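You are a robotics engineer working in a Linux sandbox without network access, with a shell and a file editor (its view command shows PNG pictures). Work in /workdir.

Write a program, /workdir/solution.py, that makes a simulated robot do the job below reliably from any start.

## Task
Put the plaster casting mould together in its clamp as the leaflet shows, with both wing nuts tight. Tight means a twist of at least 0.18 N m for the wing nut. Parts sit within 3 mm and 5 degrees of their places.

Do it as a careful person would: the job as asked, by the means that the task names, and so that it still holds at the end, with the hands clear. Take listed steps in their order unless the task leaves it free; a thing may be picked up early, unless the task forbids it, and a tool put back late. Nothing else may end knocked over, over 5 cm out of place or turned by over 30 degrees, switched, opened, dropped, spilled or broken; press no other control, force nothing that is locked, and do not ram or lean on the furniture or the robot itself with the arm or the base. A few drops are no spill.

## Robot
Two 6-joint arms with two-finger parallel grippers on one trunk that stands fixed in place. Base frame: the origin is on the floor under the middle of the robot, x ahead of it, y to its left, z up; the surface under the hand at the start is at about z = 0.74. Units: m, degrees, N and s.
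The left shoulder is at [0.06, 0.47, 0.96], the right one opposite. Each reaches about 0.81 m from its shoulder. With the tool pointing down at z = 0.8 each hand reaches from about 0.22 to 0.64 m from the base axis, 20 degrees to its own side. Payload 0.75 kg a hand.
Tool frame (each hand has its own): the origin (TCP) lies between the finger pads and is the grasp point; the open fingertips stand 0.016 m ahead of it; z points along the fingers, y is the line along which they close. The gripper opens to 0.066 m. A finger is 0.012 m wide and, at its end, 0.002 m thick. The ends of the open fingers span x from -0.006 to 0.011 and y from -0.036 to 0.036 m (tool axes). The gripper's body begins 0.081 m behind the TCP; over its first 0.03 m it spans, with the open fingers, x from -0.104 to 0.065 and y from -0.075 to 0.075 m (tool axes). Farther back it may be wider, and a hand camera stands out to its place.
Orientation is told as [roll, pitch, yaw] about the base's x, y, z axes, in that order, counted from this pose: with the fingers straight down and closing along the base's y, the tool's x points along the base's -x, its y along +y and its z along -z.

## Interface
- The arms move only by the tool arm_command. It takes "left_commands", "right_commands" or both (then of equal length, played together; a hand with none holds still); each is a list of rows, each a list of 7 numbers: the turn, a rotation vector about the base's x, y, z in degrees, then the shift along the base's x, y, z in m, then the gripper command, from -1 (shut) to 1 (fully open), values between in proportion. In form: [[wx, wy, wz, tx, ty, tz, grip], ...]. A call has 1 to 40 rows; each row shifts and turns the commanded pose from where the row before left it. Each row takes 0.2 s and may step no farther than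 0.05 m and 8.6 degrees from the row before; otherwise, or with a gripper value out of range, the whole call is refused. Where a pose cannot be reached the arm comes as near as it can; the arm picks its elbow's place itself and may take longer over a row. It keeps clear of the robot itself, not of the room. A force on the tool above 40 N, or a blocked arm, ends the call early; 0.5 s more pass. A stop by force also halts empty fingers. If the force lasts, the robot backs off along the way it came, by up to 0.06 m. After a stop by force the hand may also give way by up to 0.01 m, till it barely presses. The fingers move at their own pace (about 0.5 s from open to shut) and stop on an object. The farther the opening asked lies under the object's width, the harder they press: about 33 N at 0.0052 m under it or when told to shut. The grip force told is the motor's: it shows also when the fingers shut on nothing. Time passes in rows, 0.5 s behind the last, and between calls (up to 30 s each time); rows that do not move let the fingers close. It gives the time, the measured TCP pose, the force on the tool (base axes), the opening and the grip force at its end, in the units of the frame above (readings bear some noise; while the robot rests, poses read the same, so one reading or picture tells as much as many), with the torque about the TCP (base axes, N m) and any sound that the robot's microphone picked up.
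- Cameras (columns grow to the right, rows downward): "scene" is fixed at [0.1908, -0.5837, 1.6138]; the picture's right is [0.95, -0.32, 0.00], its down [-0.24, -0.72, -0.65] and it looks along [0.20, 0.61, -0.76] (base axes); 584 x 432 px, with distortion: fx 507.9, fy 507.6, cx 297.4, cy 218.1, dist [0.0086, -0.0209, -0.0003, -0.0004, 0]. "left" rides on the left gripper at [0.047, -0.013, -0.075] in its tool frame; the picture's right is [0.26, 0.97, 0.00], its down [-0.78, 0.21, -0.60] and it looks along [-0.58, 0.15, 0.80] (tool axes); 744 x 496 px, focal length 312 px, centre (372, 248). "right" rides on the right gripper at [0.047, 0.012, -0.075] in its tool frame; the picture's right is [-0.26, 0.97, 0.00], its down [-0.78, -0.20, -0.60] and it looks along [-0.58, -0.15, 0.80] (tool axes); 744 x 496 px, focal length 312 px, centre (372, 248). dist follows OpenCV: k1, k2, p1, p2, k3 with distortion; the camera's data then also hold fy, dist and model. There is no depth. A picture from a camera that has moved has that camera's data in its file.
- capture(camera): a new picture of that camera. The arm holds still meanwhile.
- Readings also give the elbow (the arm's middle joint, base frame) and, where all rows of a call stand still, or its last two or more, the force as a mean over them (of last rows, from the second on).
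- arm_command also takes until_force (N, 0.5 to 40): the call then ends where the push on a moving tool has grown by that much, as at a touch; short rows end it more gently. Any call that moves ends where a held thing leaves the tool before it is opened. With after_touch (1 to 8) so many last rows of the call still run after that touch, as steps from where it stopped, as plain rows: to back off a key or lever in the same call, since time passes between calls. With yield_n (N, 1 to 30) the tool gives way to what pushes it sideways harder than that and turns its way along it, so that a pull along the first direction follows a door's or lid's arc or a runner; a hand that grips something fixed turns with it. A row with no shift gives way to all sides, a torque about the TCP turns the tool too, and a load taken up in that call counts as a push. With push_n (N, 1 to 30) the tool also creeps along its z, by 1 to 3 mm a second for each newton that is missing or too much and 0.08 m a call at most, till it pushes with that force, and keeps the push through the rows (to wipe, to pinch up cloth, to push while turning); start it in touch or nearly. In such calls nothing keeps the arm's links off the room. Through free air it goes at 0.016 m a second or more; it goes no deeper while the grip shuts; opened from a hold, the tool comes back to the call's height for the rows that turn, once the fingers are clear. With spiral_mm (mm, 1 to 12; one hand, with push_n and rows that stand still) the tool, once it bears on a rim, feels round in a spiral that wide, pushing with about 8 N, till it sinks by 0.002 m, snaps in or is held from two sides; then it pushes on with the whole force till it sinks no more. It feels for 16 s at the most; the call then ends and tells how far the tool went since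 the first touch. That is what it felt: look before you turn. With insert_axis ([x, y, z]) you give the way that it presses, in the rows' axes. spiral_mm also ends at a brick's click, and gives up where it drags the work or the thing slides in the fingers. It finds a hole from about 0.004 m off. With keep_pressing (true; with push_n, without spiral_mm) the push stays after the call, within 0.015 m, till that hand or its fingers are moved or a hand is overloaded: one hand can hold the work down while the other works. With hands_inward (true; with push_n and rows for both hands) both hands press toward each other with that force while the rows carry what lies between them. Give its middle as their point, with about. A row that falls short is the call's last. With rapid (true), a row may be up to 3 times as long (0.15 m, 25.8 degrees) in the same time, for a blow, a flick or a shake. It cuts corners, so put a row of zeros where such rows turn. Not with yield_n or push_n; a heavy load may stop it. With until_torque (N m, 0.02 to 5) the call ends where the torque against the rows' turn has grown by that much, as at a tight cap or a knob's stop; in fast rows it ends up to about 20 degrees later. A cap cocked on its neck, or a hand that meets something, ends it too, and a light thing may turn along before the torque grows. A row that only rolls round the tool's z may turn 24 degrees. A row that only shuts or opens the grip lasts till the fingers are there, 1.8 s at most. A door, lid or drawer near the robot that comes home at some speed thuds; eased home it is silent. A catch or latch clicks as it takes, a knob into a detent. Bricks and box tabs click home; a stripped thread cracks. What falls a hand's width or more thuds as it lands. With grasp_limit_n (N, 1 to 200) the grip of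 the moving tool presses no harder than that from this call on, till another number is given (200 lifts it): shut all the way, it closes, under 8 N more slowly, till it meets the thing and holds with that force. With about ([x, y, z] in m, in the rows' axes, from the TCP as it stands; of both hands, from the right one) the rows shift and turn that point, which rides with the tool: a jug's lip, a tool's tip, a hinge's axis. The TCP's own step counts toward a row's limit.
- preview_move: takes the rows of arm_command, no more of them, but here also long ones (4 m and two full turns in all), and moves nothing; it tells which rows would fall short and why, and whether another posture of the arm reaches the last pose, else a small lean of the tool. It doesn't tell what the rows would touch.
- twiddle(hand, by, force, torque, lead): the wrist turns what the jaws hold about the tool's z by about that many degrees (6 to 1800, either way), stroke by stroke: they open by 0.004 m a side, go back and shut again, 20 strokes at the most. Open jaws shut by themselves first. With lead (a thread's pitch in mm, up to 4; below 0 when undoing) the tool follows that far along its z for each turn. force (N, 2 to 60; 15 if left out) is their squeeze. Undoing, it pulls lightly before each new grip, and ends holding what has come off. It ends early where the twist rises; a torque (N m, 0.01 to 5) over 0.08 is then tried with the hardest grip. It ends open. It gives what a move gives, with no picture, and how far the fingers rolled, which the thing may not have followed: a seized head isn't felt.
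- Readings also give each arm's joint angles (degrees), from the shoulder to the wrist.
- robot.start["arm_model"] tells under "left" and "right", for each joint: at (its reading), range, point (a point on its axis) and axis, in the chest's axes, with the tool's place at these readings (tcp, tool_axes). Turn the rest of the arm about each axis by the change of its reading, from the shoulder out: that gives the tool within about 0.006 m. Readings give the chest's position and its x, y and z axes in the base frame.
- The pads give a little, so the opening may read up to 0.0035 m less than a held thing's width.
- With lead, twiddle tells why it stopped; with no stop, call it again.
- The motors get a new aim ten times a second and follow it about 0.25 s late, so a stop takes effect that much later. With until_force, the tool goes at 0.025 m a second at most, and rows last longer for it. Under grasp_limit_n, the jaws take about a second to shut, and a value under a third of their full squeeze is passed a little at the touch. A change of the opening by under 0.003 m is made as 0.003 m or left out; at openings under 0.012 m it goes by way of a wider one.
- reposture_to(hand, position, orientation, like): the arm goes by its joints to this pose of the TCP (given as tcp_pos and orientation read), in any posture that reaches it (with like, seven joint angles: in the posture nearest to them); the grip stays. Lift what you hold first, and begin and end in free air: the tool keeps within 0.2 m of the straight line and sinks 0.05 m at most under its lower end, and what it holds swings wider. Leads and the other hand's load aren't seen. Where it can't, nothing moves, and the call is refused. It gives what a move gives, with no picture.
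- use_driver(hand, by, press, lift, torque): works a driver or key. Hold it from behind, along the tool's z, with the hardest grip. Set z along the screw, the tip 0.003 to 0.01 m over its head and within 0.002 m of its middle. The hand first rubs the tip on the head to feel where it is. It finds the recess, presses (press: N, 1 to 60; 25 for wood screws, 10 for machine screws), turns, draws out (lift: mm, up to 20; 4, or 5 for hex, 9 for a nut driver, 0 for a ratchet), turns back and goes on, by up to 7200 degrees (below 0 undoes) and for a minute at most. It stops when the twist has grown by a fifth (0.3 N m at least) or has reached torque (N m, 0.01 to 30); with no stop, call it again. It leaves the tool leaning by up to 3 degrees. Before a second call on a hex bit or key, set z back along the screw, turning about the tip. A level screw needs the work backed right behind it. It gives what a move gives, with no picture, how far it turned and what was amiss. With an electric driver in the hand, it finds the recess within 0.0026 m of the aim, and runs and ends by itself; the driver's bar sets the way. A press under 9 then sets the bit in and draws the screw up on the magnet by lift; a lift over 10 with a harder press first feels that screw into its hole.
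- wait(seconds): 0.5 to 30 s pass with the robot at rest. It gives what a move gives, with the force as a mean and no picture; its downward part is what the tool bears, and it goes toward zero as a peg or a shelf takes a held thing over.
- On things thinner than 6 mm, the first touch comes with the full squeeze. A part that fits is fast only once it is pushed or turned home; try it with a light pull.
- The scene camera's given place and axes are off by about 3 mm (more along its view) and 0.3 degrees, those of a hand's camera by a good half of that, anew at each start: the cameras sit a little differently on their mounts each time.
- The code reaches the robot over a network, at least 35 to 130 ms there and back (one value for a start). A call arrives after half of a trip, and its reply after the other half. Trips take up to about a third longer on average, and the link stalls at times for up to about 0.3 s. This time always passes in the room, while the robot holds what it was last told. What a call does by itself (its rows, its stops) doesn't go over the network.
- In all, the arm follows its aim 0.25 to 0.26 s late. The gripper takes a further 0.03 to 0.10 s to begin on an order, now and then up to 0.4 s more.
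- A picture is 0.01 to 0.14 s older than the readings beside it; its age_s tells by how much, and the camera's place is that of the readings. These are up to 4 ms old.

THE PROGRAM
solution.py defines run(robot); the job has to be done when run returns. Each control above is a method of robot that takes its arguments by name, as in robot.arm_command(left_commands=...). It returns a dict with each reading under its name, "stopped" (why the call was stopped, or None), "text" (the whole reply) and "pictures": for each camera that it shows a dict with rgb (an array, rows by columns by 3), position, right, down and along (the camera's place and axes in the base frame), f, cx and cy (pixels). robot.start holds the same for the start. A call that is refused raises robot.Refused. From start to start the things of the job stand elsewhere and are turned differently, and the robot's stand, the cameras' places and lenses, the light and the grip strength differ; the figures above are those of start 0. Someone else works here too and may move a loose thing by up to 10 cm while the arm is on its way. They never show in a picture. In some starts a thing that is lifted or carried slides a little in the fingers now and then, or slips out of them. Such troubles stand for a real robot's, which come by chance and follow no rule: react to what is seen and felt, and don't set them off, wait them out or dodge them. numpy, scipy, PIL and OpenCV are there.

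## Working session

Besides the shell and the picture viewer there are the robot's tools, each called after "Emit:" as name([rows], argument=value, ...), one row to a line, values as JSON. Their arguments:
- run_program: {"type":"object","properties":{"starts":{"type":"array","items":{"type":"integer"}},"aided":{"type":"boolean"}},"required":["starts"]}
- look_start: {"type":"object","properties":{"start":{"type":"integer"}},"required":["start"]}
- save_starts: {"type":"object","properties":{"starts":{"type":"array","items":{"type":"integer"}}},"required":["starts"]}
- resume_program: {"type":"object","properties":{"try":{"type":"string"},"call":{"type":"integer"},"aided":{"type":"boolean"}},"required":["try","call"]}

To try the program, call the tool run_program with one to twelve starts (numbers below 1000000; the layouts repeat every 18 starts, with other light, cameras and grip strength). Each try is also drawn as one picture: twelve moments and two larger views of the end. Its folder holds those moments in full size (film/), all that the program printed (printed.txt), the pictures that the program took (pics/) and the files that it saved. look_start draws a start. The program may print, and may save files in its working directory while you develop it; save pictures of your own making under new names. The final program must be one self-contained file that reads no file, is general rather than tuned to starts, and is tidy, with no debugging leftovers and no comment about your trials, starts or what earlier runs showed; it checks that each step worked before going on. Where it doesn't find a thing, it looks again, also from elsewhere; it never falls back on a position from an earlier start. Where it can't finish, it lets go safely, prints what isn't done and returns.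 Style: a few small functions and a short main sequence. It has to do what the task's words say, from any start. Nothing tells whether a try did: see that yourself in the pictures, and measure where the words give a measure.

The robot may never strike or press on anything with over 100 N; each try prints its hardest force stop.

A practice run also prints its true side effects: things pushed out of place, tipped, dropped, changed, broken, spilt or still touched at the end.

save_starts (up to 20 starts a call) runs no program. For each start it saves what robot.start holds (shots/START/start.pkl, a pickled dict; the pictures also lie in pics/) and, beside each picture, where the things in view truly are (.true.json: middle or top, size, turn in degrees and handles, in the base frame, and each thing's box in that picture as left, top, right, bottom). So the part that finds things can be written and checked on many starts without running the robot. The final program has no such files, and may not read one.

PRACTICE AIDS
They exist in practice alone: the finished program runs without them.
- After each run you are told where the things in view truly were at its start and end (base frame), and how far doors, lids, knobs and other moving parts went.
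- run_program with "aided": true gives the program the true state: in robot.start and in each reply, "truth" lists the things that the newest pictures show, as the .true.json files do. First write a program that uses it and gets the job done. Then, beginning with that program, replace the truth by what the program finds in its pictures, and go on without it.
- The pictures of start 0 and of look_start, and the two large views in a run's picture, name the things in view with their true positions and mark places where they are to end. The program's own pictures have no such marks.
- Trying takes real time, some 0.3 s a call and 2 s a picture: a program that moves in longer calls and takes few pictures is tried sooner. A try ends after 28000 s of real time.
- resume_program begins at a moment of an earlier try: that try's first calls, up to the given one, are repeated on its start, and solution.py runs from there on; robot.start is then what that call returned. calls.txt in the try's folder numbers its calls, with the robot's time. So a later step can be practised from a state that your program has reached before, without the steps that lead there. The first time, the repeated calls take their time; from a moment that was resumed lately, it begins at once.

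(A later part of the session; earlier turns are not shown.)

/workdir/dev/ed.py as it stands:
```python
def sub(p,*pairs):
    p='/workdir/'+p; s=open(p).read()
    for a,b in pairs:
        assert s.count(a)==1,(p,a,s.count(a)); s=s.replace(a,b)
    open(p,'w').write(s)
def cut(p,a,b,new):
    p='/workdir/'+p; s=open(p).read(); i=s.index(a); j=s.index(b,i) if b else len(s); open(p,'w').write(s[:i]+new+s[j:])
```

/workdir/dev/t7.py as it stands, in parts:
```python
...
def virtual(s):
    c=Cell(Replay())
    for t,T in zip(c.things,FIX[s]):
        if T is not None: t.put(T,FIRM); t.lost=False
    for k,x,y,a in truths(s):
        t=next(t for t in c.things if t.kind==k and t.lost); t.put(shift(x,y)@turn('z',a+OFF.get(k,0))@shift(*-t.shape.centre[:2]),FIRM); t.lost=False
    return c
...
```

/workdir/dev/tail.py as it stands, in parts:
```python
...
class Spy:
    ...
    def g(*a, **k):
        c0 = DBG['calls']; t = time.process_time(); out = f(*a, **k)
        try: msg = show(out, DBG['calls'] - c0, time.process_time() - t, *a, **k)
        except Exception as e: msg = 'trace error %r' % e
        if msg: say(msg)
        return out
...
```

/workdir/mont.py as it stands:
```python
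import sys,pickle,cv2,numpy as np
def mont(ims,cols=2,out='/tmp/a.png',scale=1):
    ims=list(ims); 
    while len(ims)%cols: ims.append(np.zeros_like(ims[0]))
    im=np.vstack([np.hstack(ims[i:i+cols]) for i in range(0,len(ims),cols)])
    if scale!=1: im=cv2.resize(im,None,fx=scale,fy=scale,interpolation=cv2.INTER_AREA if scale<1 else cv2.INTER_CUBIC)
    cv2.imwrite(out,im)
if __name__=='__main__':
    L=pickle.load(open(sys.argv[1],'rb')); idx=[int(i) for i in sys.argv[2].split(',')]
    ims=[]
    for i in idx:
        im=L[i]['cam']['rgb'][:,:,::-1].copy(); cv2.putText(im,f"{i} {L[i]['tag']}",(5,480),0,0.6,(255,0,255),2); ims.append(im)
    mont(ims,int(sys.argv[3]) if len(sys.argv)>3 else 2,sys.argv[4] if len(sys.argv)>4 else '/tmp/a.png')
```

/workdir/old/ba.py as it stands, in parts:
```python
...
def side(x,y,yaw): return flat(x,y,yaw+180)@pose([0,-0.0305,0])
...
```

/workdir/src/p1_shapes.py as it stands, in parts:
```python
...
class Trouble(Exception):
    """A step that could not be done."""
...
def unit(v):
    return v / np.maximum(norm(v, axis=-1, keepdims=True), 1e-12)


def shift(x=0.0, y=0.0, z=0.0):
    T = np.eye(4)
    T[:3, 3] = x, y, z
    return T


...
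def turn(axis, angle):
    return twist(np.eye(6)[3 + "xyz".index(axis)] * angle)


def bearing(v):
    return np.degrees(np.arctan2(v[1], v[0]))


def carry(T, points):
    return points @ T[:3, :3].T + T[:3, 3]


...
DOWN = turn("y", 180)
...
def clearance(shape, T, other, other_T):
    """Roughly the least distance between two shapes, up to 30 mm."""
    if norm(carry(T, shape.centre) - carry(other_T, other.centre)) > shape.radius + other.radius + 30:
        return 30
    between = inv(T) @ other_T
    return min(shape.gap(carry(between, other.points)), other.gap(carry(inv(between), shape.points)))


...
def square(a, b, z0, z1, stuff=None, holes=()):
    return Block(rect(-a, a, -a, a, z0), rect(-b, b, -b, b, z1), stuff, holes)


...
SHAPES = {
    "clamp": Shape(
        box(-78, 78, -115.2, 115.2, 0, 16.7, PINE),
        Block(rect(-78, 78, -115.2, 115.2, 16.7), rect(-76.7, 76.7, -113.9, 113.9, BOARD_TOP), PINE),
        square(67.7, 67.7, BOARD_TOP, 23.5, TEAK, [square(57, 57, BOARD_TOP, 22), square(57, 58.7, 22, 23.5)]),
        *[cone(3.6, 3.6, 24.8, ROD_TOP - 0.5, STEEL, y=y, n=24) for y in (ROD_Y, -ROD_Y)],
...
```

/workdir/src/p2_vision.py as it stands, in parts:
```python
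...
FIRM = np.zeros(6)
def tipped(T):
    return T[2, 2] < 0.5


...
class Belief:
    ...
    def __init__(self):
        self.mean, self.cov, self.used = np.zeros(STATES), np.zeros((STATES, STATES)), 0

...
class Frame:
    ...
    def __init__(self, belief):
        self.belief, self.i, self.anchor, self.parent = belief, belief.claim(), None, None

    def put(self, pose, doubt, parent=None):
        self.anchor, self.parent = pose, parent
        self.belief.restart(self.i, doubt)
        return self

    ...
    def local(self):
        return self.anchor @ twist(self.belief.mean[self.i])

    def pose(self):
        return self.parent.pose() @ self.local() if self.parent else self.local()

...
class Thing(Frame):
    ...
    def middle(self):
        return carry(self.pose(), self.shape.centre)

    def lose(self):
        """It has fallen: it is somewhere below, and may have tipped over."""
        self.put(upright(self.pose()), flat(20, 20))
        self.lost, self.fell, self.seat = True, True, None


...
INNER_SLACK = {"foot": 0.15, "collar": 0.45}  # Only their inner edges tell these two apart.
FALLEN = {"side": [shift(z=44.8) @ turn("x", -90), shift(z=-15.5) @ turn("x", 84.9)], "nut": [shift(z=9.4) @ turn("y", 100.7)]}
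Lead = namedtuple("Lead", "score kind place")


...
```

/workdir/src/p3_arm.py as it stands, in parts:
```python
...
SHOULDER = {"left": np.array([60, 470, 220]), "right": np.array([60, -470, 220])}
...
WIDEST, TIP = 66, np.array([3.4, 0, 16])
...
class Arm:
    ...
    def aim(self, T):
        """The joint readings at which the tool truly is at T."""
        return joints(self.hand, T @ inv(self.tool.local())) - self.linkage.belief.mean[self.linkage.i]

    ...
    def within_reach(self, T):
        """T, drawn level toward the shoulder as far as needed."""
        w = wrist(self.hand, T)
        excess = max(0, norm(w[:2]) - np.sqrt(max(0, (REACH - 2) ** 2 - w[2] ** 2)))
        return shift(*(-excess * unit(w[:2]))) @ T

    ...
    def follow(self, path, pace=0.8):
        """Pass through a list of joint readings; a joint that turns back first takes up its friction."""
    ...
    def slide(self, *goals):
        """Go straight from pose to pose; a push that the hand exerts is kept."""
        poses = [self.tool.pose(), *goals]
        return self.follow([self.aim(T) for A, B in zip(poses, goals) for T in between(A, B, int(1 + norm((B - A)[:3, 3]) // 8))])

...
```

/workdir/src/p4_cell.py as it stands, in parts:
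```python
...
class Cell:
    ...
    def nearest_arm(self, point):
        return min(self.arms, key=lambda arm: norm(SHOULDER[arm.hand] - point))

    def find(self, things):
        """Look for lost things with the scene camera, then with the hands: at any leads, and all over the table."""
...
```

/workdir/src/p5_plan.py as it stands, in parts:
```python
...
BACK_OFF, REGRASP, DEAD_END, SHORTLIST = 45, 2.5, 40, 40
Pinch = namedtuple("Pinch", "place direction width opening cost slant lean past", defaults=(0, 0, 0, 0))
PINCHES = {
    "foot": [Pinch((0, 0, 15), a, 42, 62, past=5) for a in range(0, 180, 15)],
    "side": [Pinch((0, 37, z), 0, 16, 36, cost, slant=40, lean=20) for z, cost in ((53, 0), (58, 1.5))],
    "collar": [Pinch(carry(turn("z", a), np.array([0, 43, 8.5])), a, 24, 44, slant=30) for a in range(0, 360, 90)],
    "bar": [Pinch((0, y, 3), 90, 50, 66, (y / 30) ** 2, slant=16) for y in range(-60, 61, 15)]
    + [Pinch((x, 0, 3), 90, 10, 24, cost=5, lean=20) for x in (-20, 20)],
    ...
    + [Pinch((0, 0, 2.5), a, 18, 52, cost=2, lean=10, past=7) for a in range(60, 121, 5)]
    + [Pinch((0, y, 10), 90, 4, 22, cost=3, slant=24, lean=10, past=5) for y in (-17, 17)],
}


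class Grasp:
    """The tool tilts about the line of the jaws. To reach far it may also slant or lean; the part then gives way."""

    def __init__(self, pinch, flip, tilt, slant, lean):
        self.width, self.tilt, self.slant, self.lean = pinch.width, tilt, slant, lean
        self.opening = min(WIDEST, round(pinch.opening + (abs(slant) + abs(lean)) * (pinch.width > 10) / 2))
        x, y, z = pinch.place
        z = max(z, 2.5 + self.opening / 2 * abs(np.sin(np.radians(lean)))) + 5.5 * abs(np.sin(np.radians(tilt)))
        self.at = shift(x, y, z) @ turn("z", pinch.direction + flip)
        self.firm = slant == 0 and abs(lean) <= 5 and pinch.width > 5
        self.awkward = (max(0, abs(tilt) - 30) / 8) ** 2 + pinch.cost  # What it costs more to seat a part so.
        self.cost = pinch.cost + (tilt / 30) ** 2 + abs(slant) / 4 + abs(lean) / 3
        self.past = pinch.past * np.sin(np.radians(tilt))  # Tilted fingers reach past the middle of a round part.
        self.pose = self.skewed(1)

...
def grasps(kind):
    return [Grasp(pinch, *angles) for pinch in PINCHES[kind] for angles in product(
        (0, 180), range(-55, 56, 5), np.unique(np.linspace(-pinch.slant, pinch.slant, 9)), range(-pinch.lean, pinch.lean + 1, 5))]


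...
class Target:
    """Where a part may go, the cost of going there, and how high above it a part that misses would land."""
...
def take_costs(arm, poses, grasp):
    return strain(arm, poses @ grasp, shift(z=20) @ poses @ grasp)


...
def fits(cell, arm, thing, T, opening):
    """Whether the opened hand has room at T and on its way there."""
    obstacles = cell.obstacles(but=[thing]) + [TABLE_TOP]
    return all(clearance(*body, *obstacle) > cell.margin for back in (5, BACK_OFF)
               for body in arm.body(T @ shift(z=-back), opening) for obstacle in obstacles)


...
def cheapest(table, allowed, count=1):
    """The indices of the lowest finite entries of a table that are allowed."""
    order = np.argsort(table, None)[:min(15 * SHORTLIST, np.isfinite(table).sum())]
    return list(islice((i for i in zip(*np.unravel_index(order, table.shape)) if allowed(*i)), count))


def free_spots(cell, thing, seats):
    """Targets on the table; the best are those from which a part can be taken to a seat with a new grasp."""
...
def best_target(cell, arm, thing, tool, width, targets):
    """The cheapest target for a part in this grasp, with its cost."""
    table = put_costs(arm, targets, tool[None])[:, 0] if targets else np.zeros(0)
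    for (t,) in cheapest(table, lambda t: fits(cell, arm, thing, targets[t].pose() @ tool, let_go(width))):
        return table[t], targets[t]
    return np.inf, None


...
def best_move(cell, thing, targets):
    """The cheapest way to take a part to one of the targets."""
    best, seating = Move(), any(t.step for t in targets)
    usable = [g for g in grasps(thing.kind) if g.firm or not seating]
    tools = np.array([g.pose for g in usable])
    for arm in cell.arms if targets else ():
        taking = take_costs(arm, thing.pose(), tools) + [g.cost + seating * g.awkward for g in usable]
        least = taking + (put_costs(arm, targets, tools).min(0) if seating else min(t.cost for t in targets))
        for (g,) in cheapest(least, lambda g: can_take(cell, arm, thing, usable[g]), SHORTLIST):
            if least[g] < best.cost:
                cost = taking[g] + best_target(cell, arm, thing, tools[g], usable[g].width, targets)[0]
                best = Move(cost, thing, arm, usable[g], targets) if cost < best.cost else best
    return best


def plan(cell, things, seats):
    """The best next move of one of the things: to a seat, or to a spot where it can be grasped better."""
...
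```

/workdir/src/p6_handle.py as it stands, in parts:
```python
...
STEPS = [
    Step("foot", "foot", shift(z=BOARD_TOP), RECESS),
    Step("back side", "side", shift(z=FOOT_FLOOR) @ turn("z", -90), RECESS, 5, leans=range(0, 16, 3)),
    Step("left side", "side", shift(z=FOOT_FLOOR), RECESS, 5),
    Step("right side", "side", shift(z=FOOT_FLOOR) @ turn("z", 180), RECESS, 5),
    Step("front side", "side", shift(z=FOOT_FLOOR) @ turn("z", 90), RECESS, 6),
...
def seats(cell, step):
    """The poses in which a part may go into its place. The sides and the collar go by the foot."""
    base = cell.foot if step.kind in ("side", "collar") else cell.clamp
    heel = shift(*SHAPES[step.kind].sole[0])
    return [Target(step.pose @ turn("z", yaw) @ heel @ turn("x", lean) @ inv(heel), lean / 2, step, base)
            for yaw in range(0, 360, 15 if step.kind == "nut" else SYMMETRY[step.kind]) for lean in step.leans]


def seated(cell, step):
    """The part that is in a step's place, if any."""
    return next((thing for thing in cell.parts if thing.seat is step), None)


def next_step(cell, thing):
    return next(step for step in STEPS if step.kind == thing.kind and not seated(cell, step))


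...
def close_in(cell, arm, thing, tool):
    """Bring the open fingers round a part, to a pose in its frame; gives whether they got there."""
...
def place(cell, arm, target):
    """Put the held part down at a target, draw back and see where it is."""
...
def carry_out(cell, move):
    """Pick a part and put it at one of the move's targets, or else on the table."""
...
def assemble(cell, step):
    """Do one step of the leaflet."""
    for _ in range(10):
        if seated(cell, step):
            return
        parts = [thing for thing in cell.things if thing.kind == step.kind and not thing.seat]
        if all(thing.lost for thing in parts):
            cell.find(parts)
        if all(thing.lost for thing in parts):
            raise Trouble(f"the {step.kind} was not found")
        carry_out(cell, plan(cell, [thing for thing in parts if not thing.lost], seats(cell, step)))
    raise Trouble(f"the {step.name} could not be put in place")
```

View /tmp/a.png

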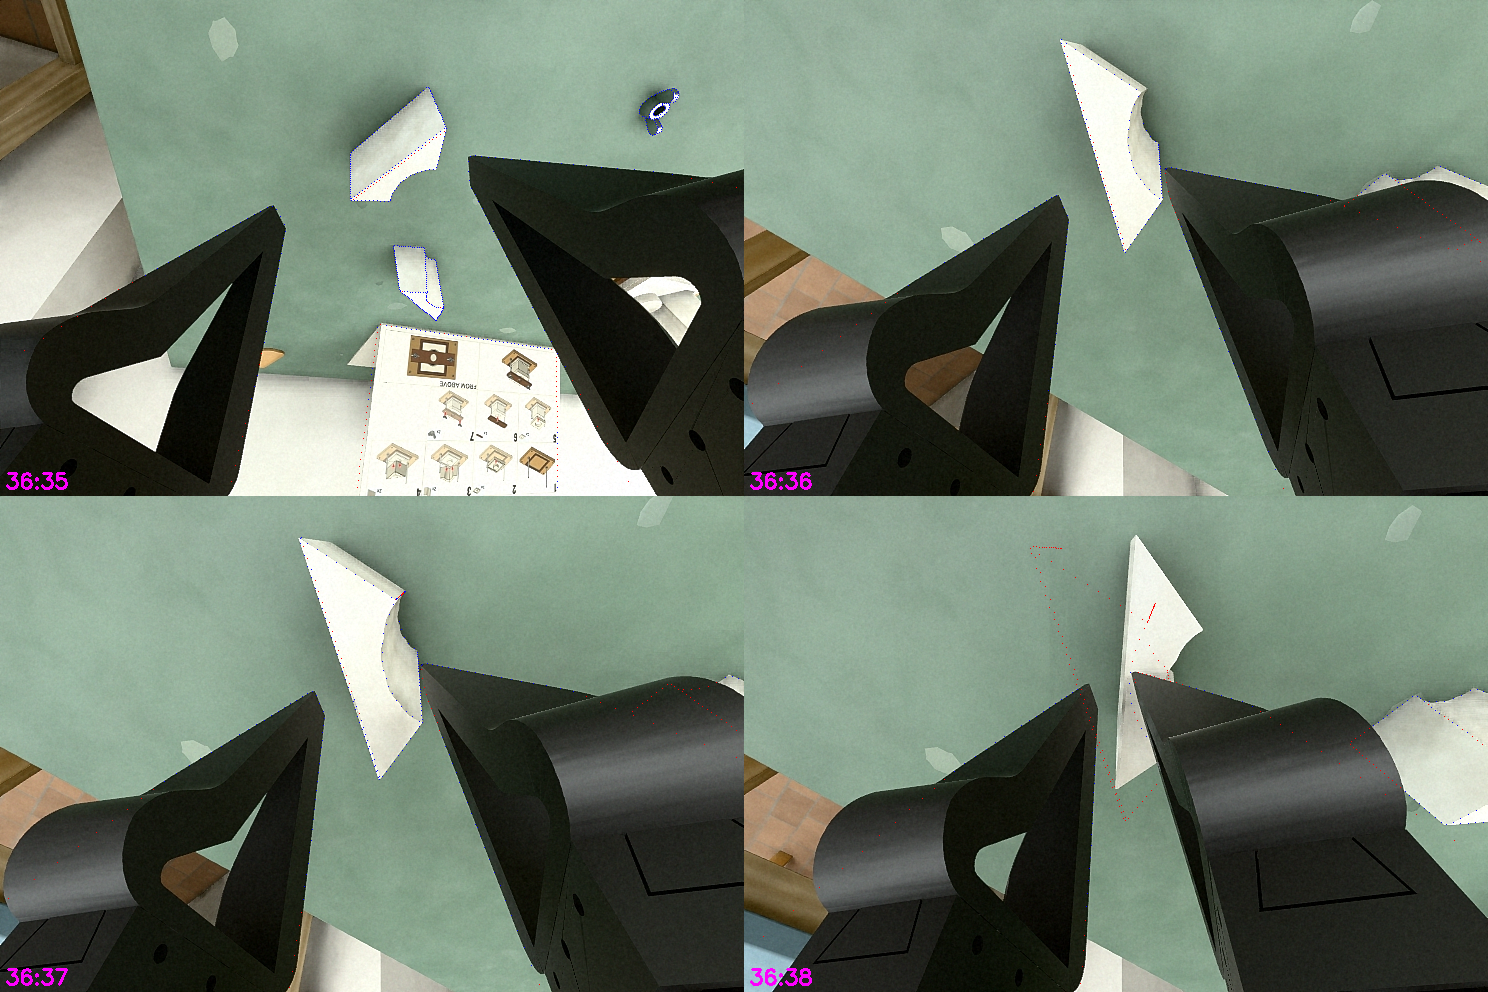

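```bash
cd /workdir/dev; cp -r ../src ../old/src_036; cat > ../src/p6z_tipped.py <<'EOF'


# ---------------------------------------------------------------- parts that have tipped over

PRESS, HOVER = 7, 4
ANGLES = np.array(list(product(range(-30, 31, 10), range(2, 56, 10), (0, 180))))
ATTITUDES = np.array([turn("x", lean) @ turn("y", -tilt) @ turn("z", flip) @ DOWN @ shift(*-TIP) for lean, tilt, flip in ANGLES])
Stroke = namedtuple("Stroke", "cost arm tool way", defaults=(np.inf, None, None, None))


def stroke(cell, side, point, heading, way):
    """The cheapest way to set the shut fingertips on a point and take them through pairs of a shift and a pace."""
    tools = shift(*point) @ turn("z", heading) @ ATTITUDES
    ends = [tools, shift(*way[-1][0]) @ tools]
    table = np.array([sum(take_costs(arm, T, np.eye(4)) for T in ends) / 2 for arm in cell.arms])
    table += np.square((ANGLES[:, :2] - [0, 12]) / 15).sum(1)
    for a, k in cheapest(table, lambda a, k: all(fits(cell, cell.arms[a], side, T[k], 0) for T in ends)):
        return Stroke(table[a, k], cell.arms[a], tools[k], way)
    return Stroke()


def raising_way(on_back):
    return [(0, -PRESS, 0.06), (6, -PRESS, 0.1), (46, -13, 1)]


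def raising(cell, side, T):
    """The stroke that rolls a side, lying at T, over the edge of its sole till it stands."""
    on_back, ahead = T[2, 1] < 0, -unit(T[:3, 2] * [1, 1, 0])
    edge = shift(y=44.8 if on_back else 15.6)
    standing = T @ edge @ turn("x", 90 if on_back else -85) @ inv(edge)
    if any(clearance(side.shape, standing, *obstacle) < 10 for obstacle in cell.obstacles(but=[side])):
        return Stroke()
    way = [(forth * ahead + [0, 0, rise], pace) for forth, rise, pace in raising_way(on_back)]
    return stroke(cell, side, carry(T, np.array([0, 22.6 if on_back else 44.8, 5])), bearing(-ahead), way)


def dragging(cell, side):
    """The stroke that draws a lying side to where it can be raised, or at least nearer."""
    T, obstacles, options = side.pose(), cell.obstacles(but=[side]), []
    point = carry(T, np.array([0, 26.5 if T[2, 1] < 0 else 44.8, 35]))
    room = min(12, *(clearance(side.shape, T, *obstacle) - 1 for obstacle in obstacles))
    for direction in range(0, 360, 20):
        for distance in range(30, 300, 30):
            move = turn("z", direction)[:3, 0] * distance
            there = shift(*move) @ T
            if (point + move)[0] < 320 or any(clearance(side.shape, there, *obstacle) < room for obstacle in obstacles):
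                break
            far = min(norm(shoulder - point - move) for shoulder in SHOULDER.values())
            options.append((min(raising(cell, side, there).cost, far / 10) + distance / 100, move))
    heading = bearing(point - SHOULDER[cell.nearest_arm(point).hand])
    strokes = (stroke(cell, side, point, heading, [(move * share - [0, 0, PRESS], 0.06) for share in np.linspace(0, 1, 12)])
               for _, move in sorted(options, key=lambda option: option[0]))
    return next((s for s in strokes if s.arm), Stroke())


def raise_side(cell, side):
    """Stand a side up with the fingertips, as it is too big to grasp when it lies; or first drag it to a better place."""
    cell.margin = 3
    best = raising(cell, side, side.pose())
    if best.cost > 10:
        drag = dragging(cell, side)
        best = drag if drag.arm else best
    if not best.arm:
        raise Trouble("a side has tipped over out of reach")
    arm, tool = best.arm, inv(side.pose()) @ best.tool
    arm.opening = 0
    with suppress(Trouble):
        if close_in(cell, arm, side, inv(side.pose()) @ shift(z=HOVER) @ best.tool):
            start = side.pose() @ tool
            for move, pace in best.way:
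                if not arm.follow([arm.aim(shift(*move) @ start)], pace):
                    break
            side.put(shift(*move) @ side.pose(), FIRM)
        arm.slide(arm.within_reach(shift(z=20) @ arm.tool.pose() @ shift(z=-BACK_OFF)))
    arm.opening = WIDEST
    side.lose()
    cell.find([side])


def raise_nut(cell, nut):
    """Take a nut by its wing tips and turn it upright, or nearly so; or first lay it where that can be done."""
    cell.margin = 2
    spots = free_spots(cell, nut, seats(cell, next_step(cell, nut)))
    targets = [Target(spot.local @ shift(z=9.6 * abs(np.sin(np.radians(lean)))) @ turn("y", lean), spot.cost / 4 + abs(lean) / 10)
               for spot in spots for lean in range(-30, 31, 15)]
    poses = np.array([spot.local @ turn("z", flip) @ FALLEN["nut"][0] for spot in spots for flip in (0, 180)])
    onward = np.min([take_costs(arm, poses, g.pose) for arm in cell.arms for g in grasps("lying nut") if g.tilt == 45], 0)
    move = best_move(cell, nut, targets + [Target(T, 15 + cost) for T, cost in zip(poses, onward)])
    if not move.arm:
        raise Trouble("a wing nut has tipped over out of reach")
    carry_out(cell, move)
EOF
cat > /tmp/p.py <<'EOF'
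from ed import *
sub('src/p2_vision.py',('''FALLEN = {"side": [shift(z=44.8) @ turn("x", -90), shift(z=-15.5) @ turn("x", 84.9)], "nut": [shift(z=9.4) @ turn("y", 100.7)]}
''','''FALLEN = {"side": [shift(z=44.8) @ turn("x", -90), shift(z=-15.5) @ turn("x", 84.9)],
          "nut": [shift(z=11.8) @ turn("y", 120), shift(z=9.4) @ turn("y", 100.7)]}
'''))
sub('src/p5_plan.py',('''    + [Pinch((0, y, 10), 90, 4, 22, cost=3, slant=24, lean=10, past=5) for y in (-17, 17)],
''','''    + [Pinch((0, y, 10), 90, 4, 22, cost=3, slant=24, lean=10, past=5) for y in (-17, 17)],
    "lying nut": [Pinch((12, 0, 1), 0, 38, 52, past=5)],
'''),
('''    def __init__(self, pinch, flip, tilt, slant, lean):
''','''    def __init__(self, pinch, rest, flip, tilt, slant, lean):
'''),
('''        z = max(z, 2.5 + self.opening / 2 * abs(np.sin(np.radians(lean)))) + 5.5 * abs(np.sin(np.radians(tilt)))
        self.at = shift(x, y, z) @ turn("z", pinch.direction + flip)
''','''        z = max(z, min(z, 2.5) + self.opening / 2 * abs(np.sin(np.radians(lean)))) + 5.5 * abs(np.sin(np.radians(tilt)))
        self.at = inv(rest) @ shift(x, y, z) @ turn("z", pinch.direction + flip)
'''),
('''    return [Grasp(pinch, *angles) for pinch in PINCHES[kind] for angles in product(
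''','''    rest = FALLEN["nut"][0] if kind == "lying nut" else np.eye(4)
    return [Grasp(pinch, rest, *angles) for pinch in PINCHES[kind] for angles in product(
'''),
('''    usable = [g for g in grasps(thing.kind) if g.firm or not seating]
''','''    usable = [g for g in grasps("lying " * bool(tipped(thing.pose())) + thing.kind) if g.firm or not seating]
'''))
sub('src/p6_handle.py',('''        carry_out(cell, plan(cell, [thing for thing in parts if not thing.lost], seats(cell, step)))
''','''        lying = [thing for thing in parts if not thing.lost and tipped(thing.pose())]
        if lying:
            (raise_side if step.kind == "side" else raise_nut)(cell, lying[0])
        else:
            carry_out(cell, plan(cell, [thing for thing in parts if not thing.lost], seats(cell, step)))
'''),('''    for _ in range(10):
        if seated(cell, step):''','''    for _ in range(16):
        if seated(cell, step):'''))
EOF
PYTHONPATH=. python /tmp/p.py; cat t7.py | head -50; python - <<'EOF'
from lib import *
for T in FALLEN['nut']:
    p=carry(T,SHAPES['nut'].points); print(p[:,2].min(), carry(T,np.array([[0,19.6,11.5],[0,19.4,16.3]])))
EOF
```

```text
from lib import *
import os
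OFF={'side':180,'bar':90,'nut':90}
if not os.path.exists('/tmp/fixed.pkl'):
    out={}
    for s in range(18):
        st=pickle.load(open(f'/workdir/shots/{s}/start.pkl','rb')); pic=st['pictures']['scene']; B=Belief()
        cam=Frame(B).put(camera_pose(pic),loose(3,.3)); things=[Thing(B,k) for k in ('clamp','leaflet')]; v=View(pic,cam,things)
        for t in things: search(v,[t])
        out[s]=[None if t.anchor is None else t.pose() for t in things]
    pickle.dump(out,open('/tmp/fixed.pkl','wb'))
FIX=pickle.load(open('/tmp/fixed.pkl','rb'))
def virtual(s):
    c=Cell(Replay())
    for t,T in zip(c.things,FIX[s]):
        if T is not None: t.put(T,FIRM); t.lost=False
    for k,x,y,a in truths(s):
        t=next(t for t in c.things if t.kind==k and t.lost); t.put(shift(x,y)@turn('z',a+OFF.get(k,0))@shift(*-t.shape.centre[:2]),FIRM); t.lost=False
    return c
FIX[15][0]=shift(535,100); FIX[1][0]=shift(580,50)
def desc(g): return 't%d'%abs(g.tilt)+('/s%d'%g.slant if g.slant else '')+('/l%d'%g.lean if g.lean else '')+('/hub' if g.width in (18,10) else '')+('/hi' if g.at[2,3]>57.9 and g.cost-(g.tilt/30)**2-abs(g.slant)/4-abs(g.lean)/3>1 else '')
if __name__=='__main__':
  say=lambda *a:0
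  for s in map(int,sys.argv[1:]):
    c=virtual(s); C=c.clamp.pose(); out=[]; t0=time.time()
    def carry_out(c,m):
        end=best_target(c,m.arm,m.thing,m.grasp.pose,m.grasp.width,m.targets)[1]; out.append('EARLY %s %s %.0f %s'%(m.thing.kind,m.arm.hand[0],m.cost,desc(m.grasp))); m.thing.put(end.pose(),FIRM)
    import lib; lib.carry_out=carry_out; fetch_early(c)
    for step in STEPS:
        for k in range(3):
            cand=[t for t in c.things if t.kind==step.kind and not t.seat]; places=seats(c,step)
            try: m=plan(c,cand,places)
            except Trouble: t=cand[0]; out.append(t.kind.upper()+'-FAIL'+str(t.middle().round())); t.put(step.pose,FIRM,places[0].base).seat=step; break
            t=m.thing; end=best_target(c,m.arm,t,m.grasp.pose,m.grasp.width,m.targets)[1]
            out.append('%s%s %s %.0f %s'%(t.kind[0],'' if end.step else '*',m.arm.hand[0],m.cost,desc(m.grasp))+(' L%d'%(2*end.cost) if end.step and end.cost else '')+(' M%d'%c.margin if c.margin<5 else ''))
            if end.step: t.put(step.pose,FIRM,end.base).seat=step; break
            t.put(end.pose(),FIRM)
    print(s,C[:2,3].round(),' | '.join(out),'%.0fs'%(time.time()-t0),flush=True)
0.03034151141546637 [[10.  19.6  6.1]
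 [14.1 19.4  3.7]]
-0.03563932381860546 [[11.3 19.6  7.3]
 [16.  19.4  6.4]]
```

```bash
cd /workdir/dev; cat > t20.py <<'EOF'
from t7 import *
import lib
rs=np.random.default_rng(0)
for s in map(int,sys.argv[1:]):
    c=virtual(s); c.margin=3; out=[]; t0=time.time()
    c.foot.put(STEPS[0].pose,FIRM,c.clamp).seat=STEPS[0]
    for th in [t for t in c.things if t.kind=='side']:
        P=th.pose(); T=P@turn('z',rs.uniform(-30,30))@shift(y=44.8)@FALLEN['side'][0]; th.put(T,FIRM)
        if any(clearance(th.shape,T,*o)<0 for o in c.obstacles(but=[th])): out.append('blocked'); th.put(P,FIRM); continue
        d='%s'%th.middle()[:2].round()
        for k in range(4):
            b=raising(c,th,th.pose()); 
            if b.cost<=10: d+=' R%.0f'%b.cost; break
            g=dragging(c,th)
            if not g.arm: d+=' R%.0f NODRAG'%b.cost; break
            d+=' D%s c%.0f'%(g.way[-1][0][:2].round(),g.cost); th.put(shift(*g.way[-1][0][:2])@th.pose(),FIRM)
        out.append(d); th.put(P,FIRM)
    for th in [t for t in c.things if t.kind=='nut']:
        P=th.pose(); th.put(P@turn('z',rs.uniform(0,360))@FALLEN['nut'][0],FIRM); d='nut%s'%th.middle()[:2].round()
        def carry_out(c,m):
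            global d
            end=best_target(c,m.arm,m.thing,m.grasp.pose,m.grasp.width,m.targets)[1]; d+=' t%d c%.0f lean%.0f'%(m.grasp.tilt,m.cost,np.degrees(np.arccos(end.local[2,2]))); m.thing.put(end.pose(),FIRM)
        lib.carry_out=carry_out
        try:
            for k in range(3):
                if tipped(th.pose()): raise_nut(c,th)
        except Trouble: d+=' FAIL'
        out.append(d); th.put(P,FIRM)
    print(s,' | '.join(out),'%.0fs'%(time.time()-t0),flush=True)
EOF
timeout 550 python t20.py 0 1 2 3 4 5 6 7 8; cat /tmp/rp1.txt | wc -l
```

```text
0 [ 433. -238.] R0 | [275. -79.] R0 | blocked | blocked | nut[ 564. -335.] t5 c15 lean120 t30 c6 lean30 | nut[ 349. -145.] t5 c15 lean120 t40 c10 lean30 9s
1 [ 531. -149.] D[-92. -77.] c0 R0 | blocked | blocked | [ 269. -123.] R0 | nut[ 604. -265.] t-5 c15 lean120 t30 c7 lean30 | nut[439.  43.] t0 c15 lean120 t5 c15 lean120 t5 c15 lean120 13s
2 blocked | [ 519. -337.] R1 | blocked | [ 575. -312.] D[-23.  19.] c0 R1 | nut[ 442. -213.] t5 c15 lean120 t5 c15 lean120 t5 c15 lean120 | nut[ 292. -274.] t10 c16 lean120 t40 c10 lean30 12s
3 [350. -53.] R0 | blocked | [ 677. -275.] R3 | blocked | nut[ 718. -347.] t-25 c17 lean120 t30 c8 lean30 | nut[ 612. -495.] t5 c15 lean120 t30 c7 lean30 12s
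4 [ 617. -123.] R1 | [382. 174.] D[-5. 30.] c1 R1 | blocked | [438. -76.] R0 | nut[685. 117.] t-45 c7 lean30 | nut[404. 116.] t5 c15 lean120 t40 c10 lean30 5s
5 blocked | [ 434. -380.] R0 | [308.  33.] R0 | [ 606. -308.] R0 | nut[ 363. -218.] t35 c9 lean30 | nut[ 454. -203.] t-45 c8 lean30 8s
6 [ 560. -218.] R1 | [ 566. -258.] R0 | [620. -89.] D[  21. -118.] c2 D[-28. -10.] c1 D[ 23. -19.] c0 D[-23.  19.] c0 | [ 312. -316.] R0 | nut[ 399. -161.] t30 c7 lean30 | nut[323. -52.] t5 c15 lean120 t5 c15 lean120 t5 c15 lean120 13s
7 blocked | [ 409. -202.] R0 | [ 499. -274.] R0 | blocked | nut[311. -38.] t30 c6 lean30 | nut[473.  95.] t0 c15 lean120 t30 c6 lean30 10s
8 [ 564. -439.] R1 | [ 436. -364.] R0 | blocked | [ 357. -281.] R1 | nut[ 374. -400.] t10 c16 lean120 t30 c6 lean30 | nut[ 498. -277.] t5 c15 lean120 t30 c6 lean30 9s
163
```

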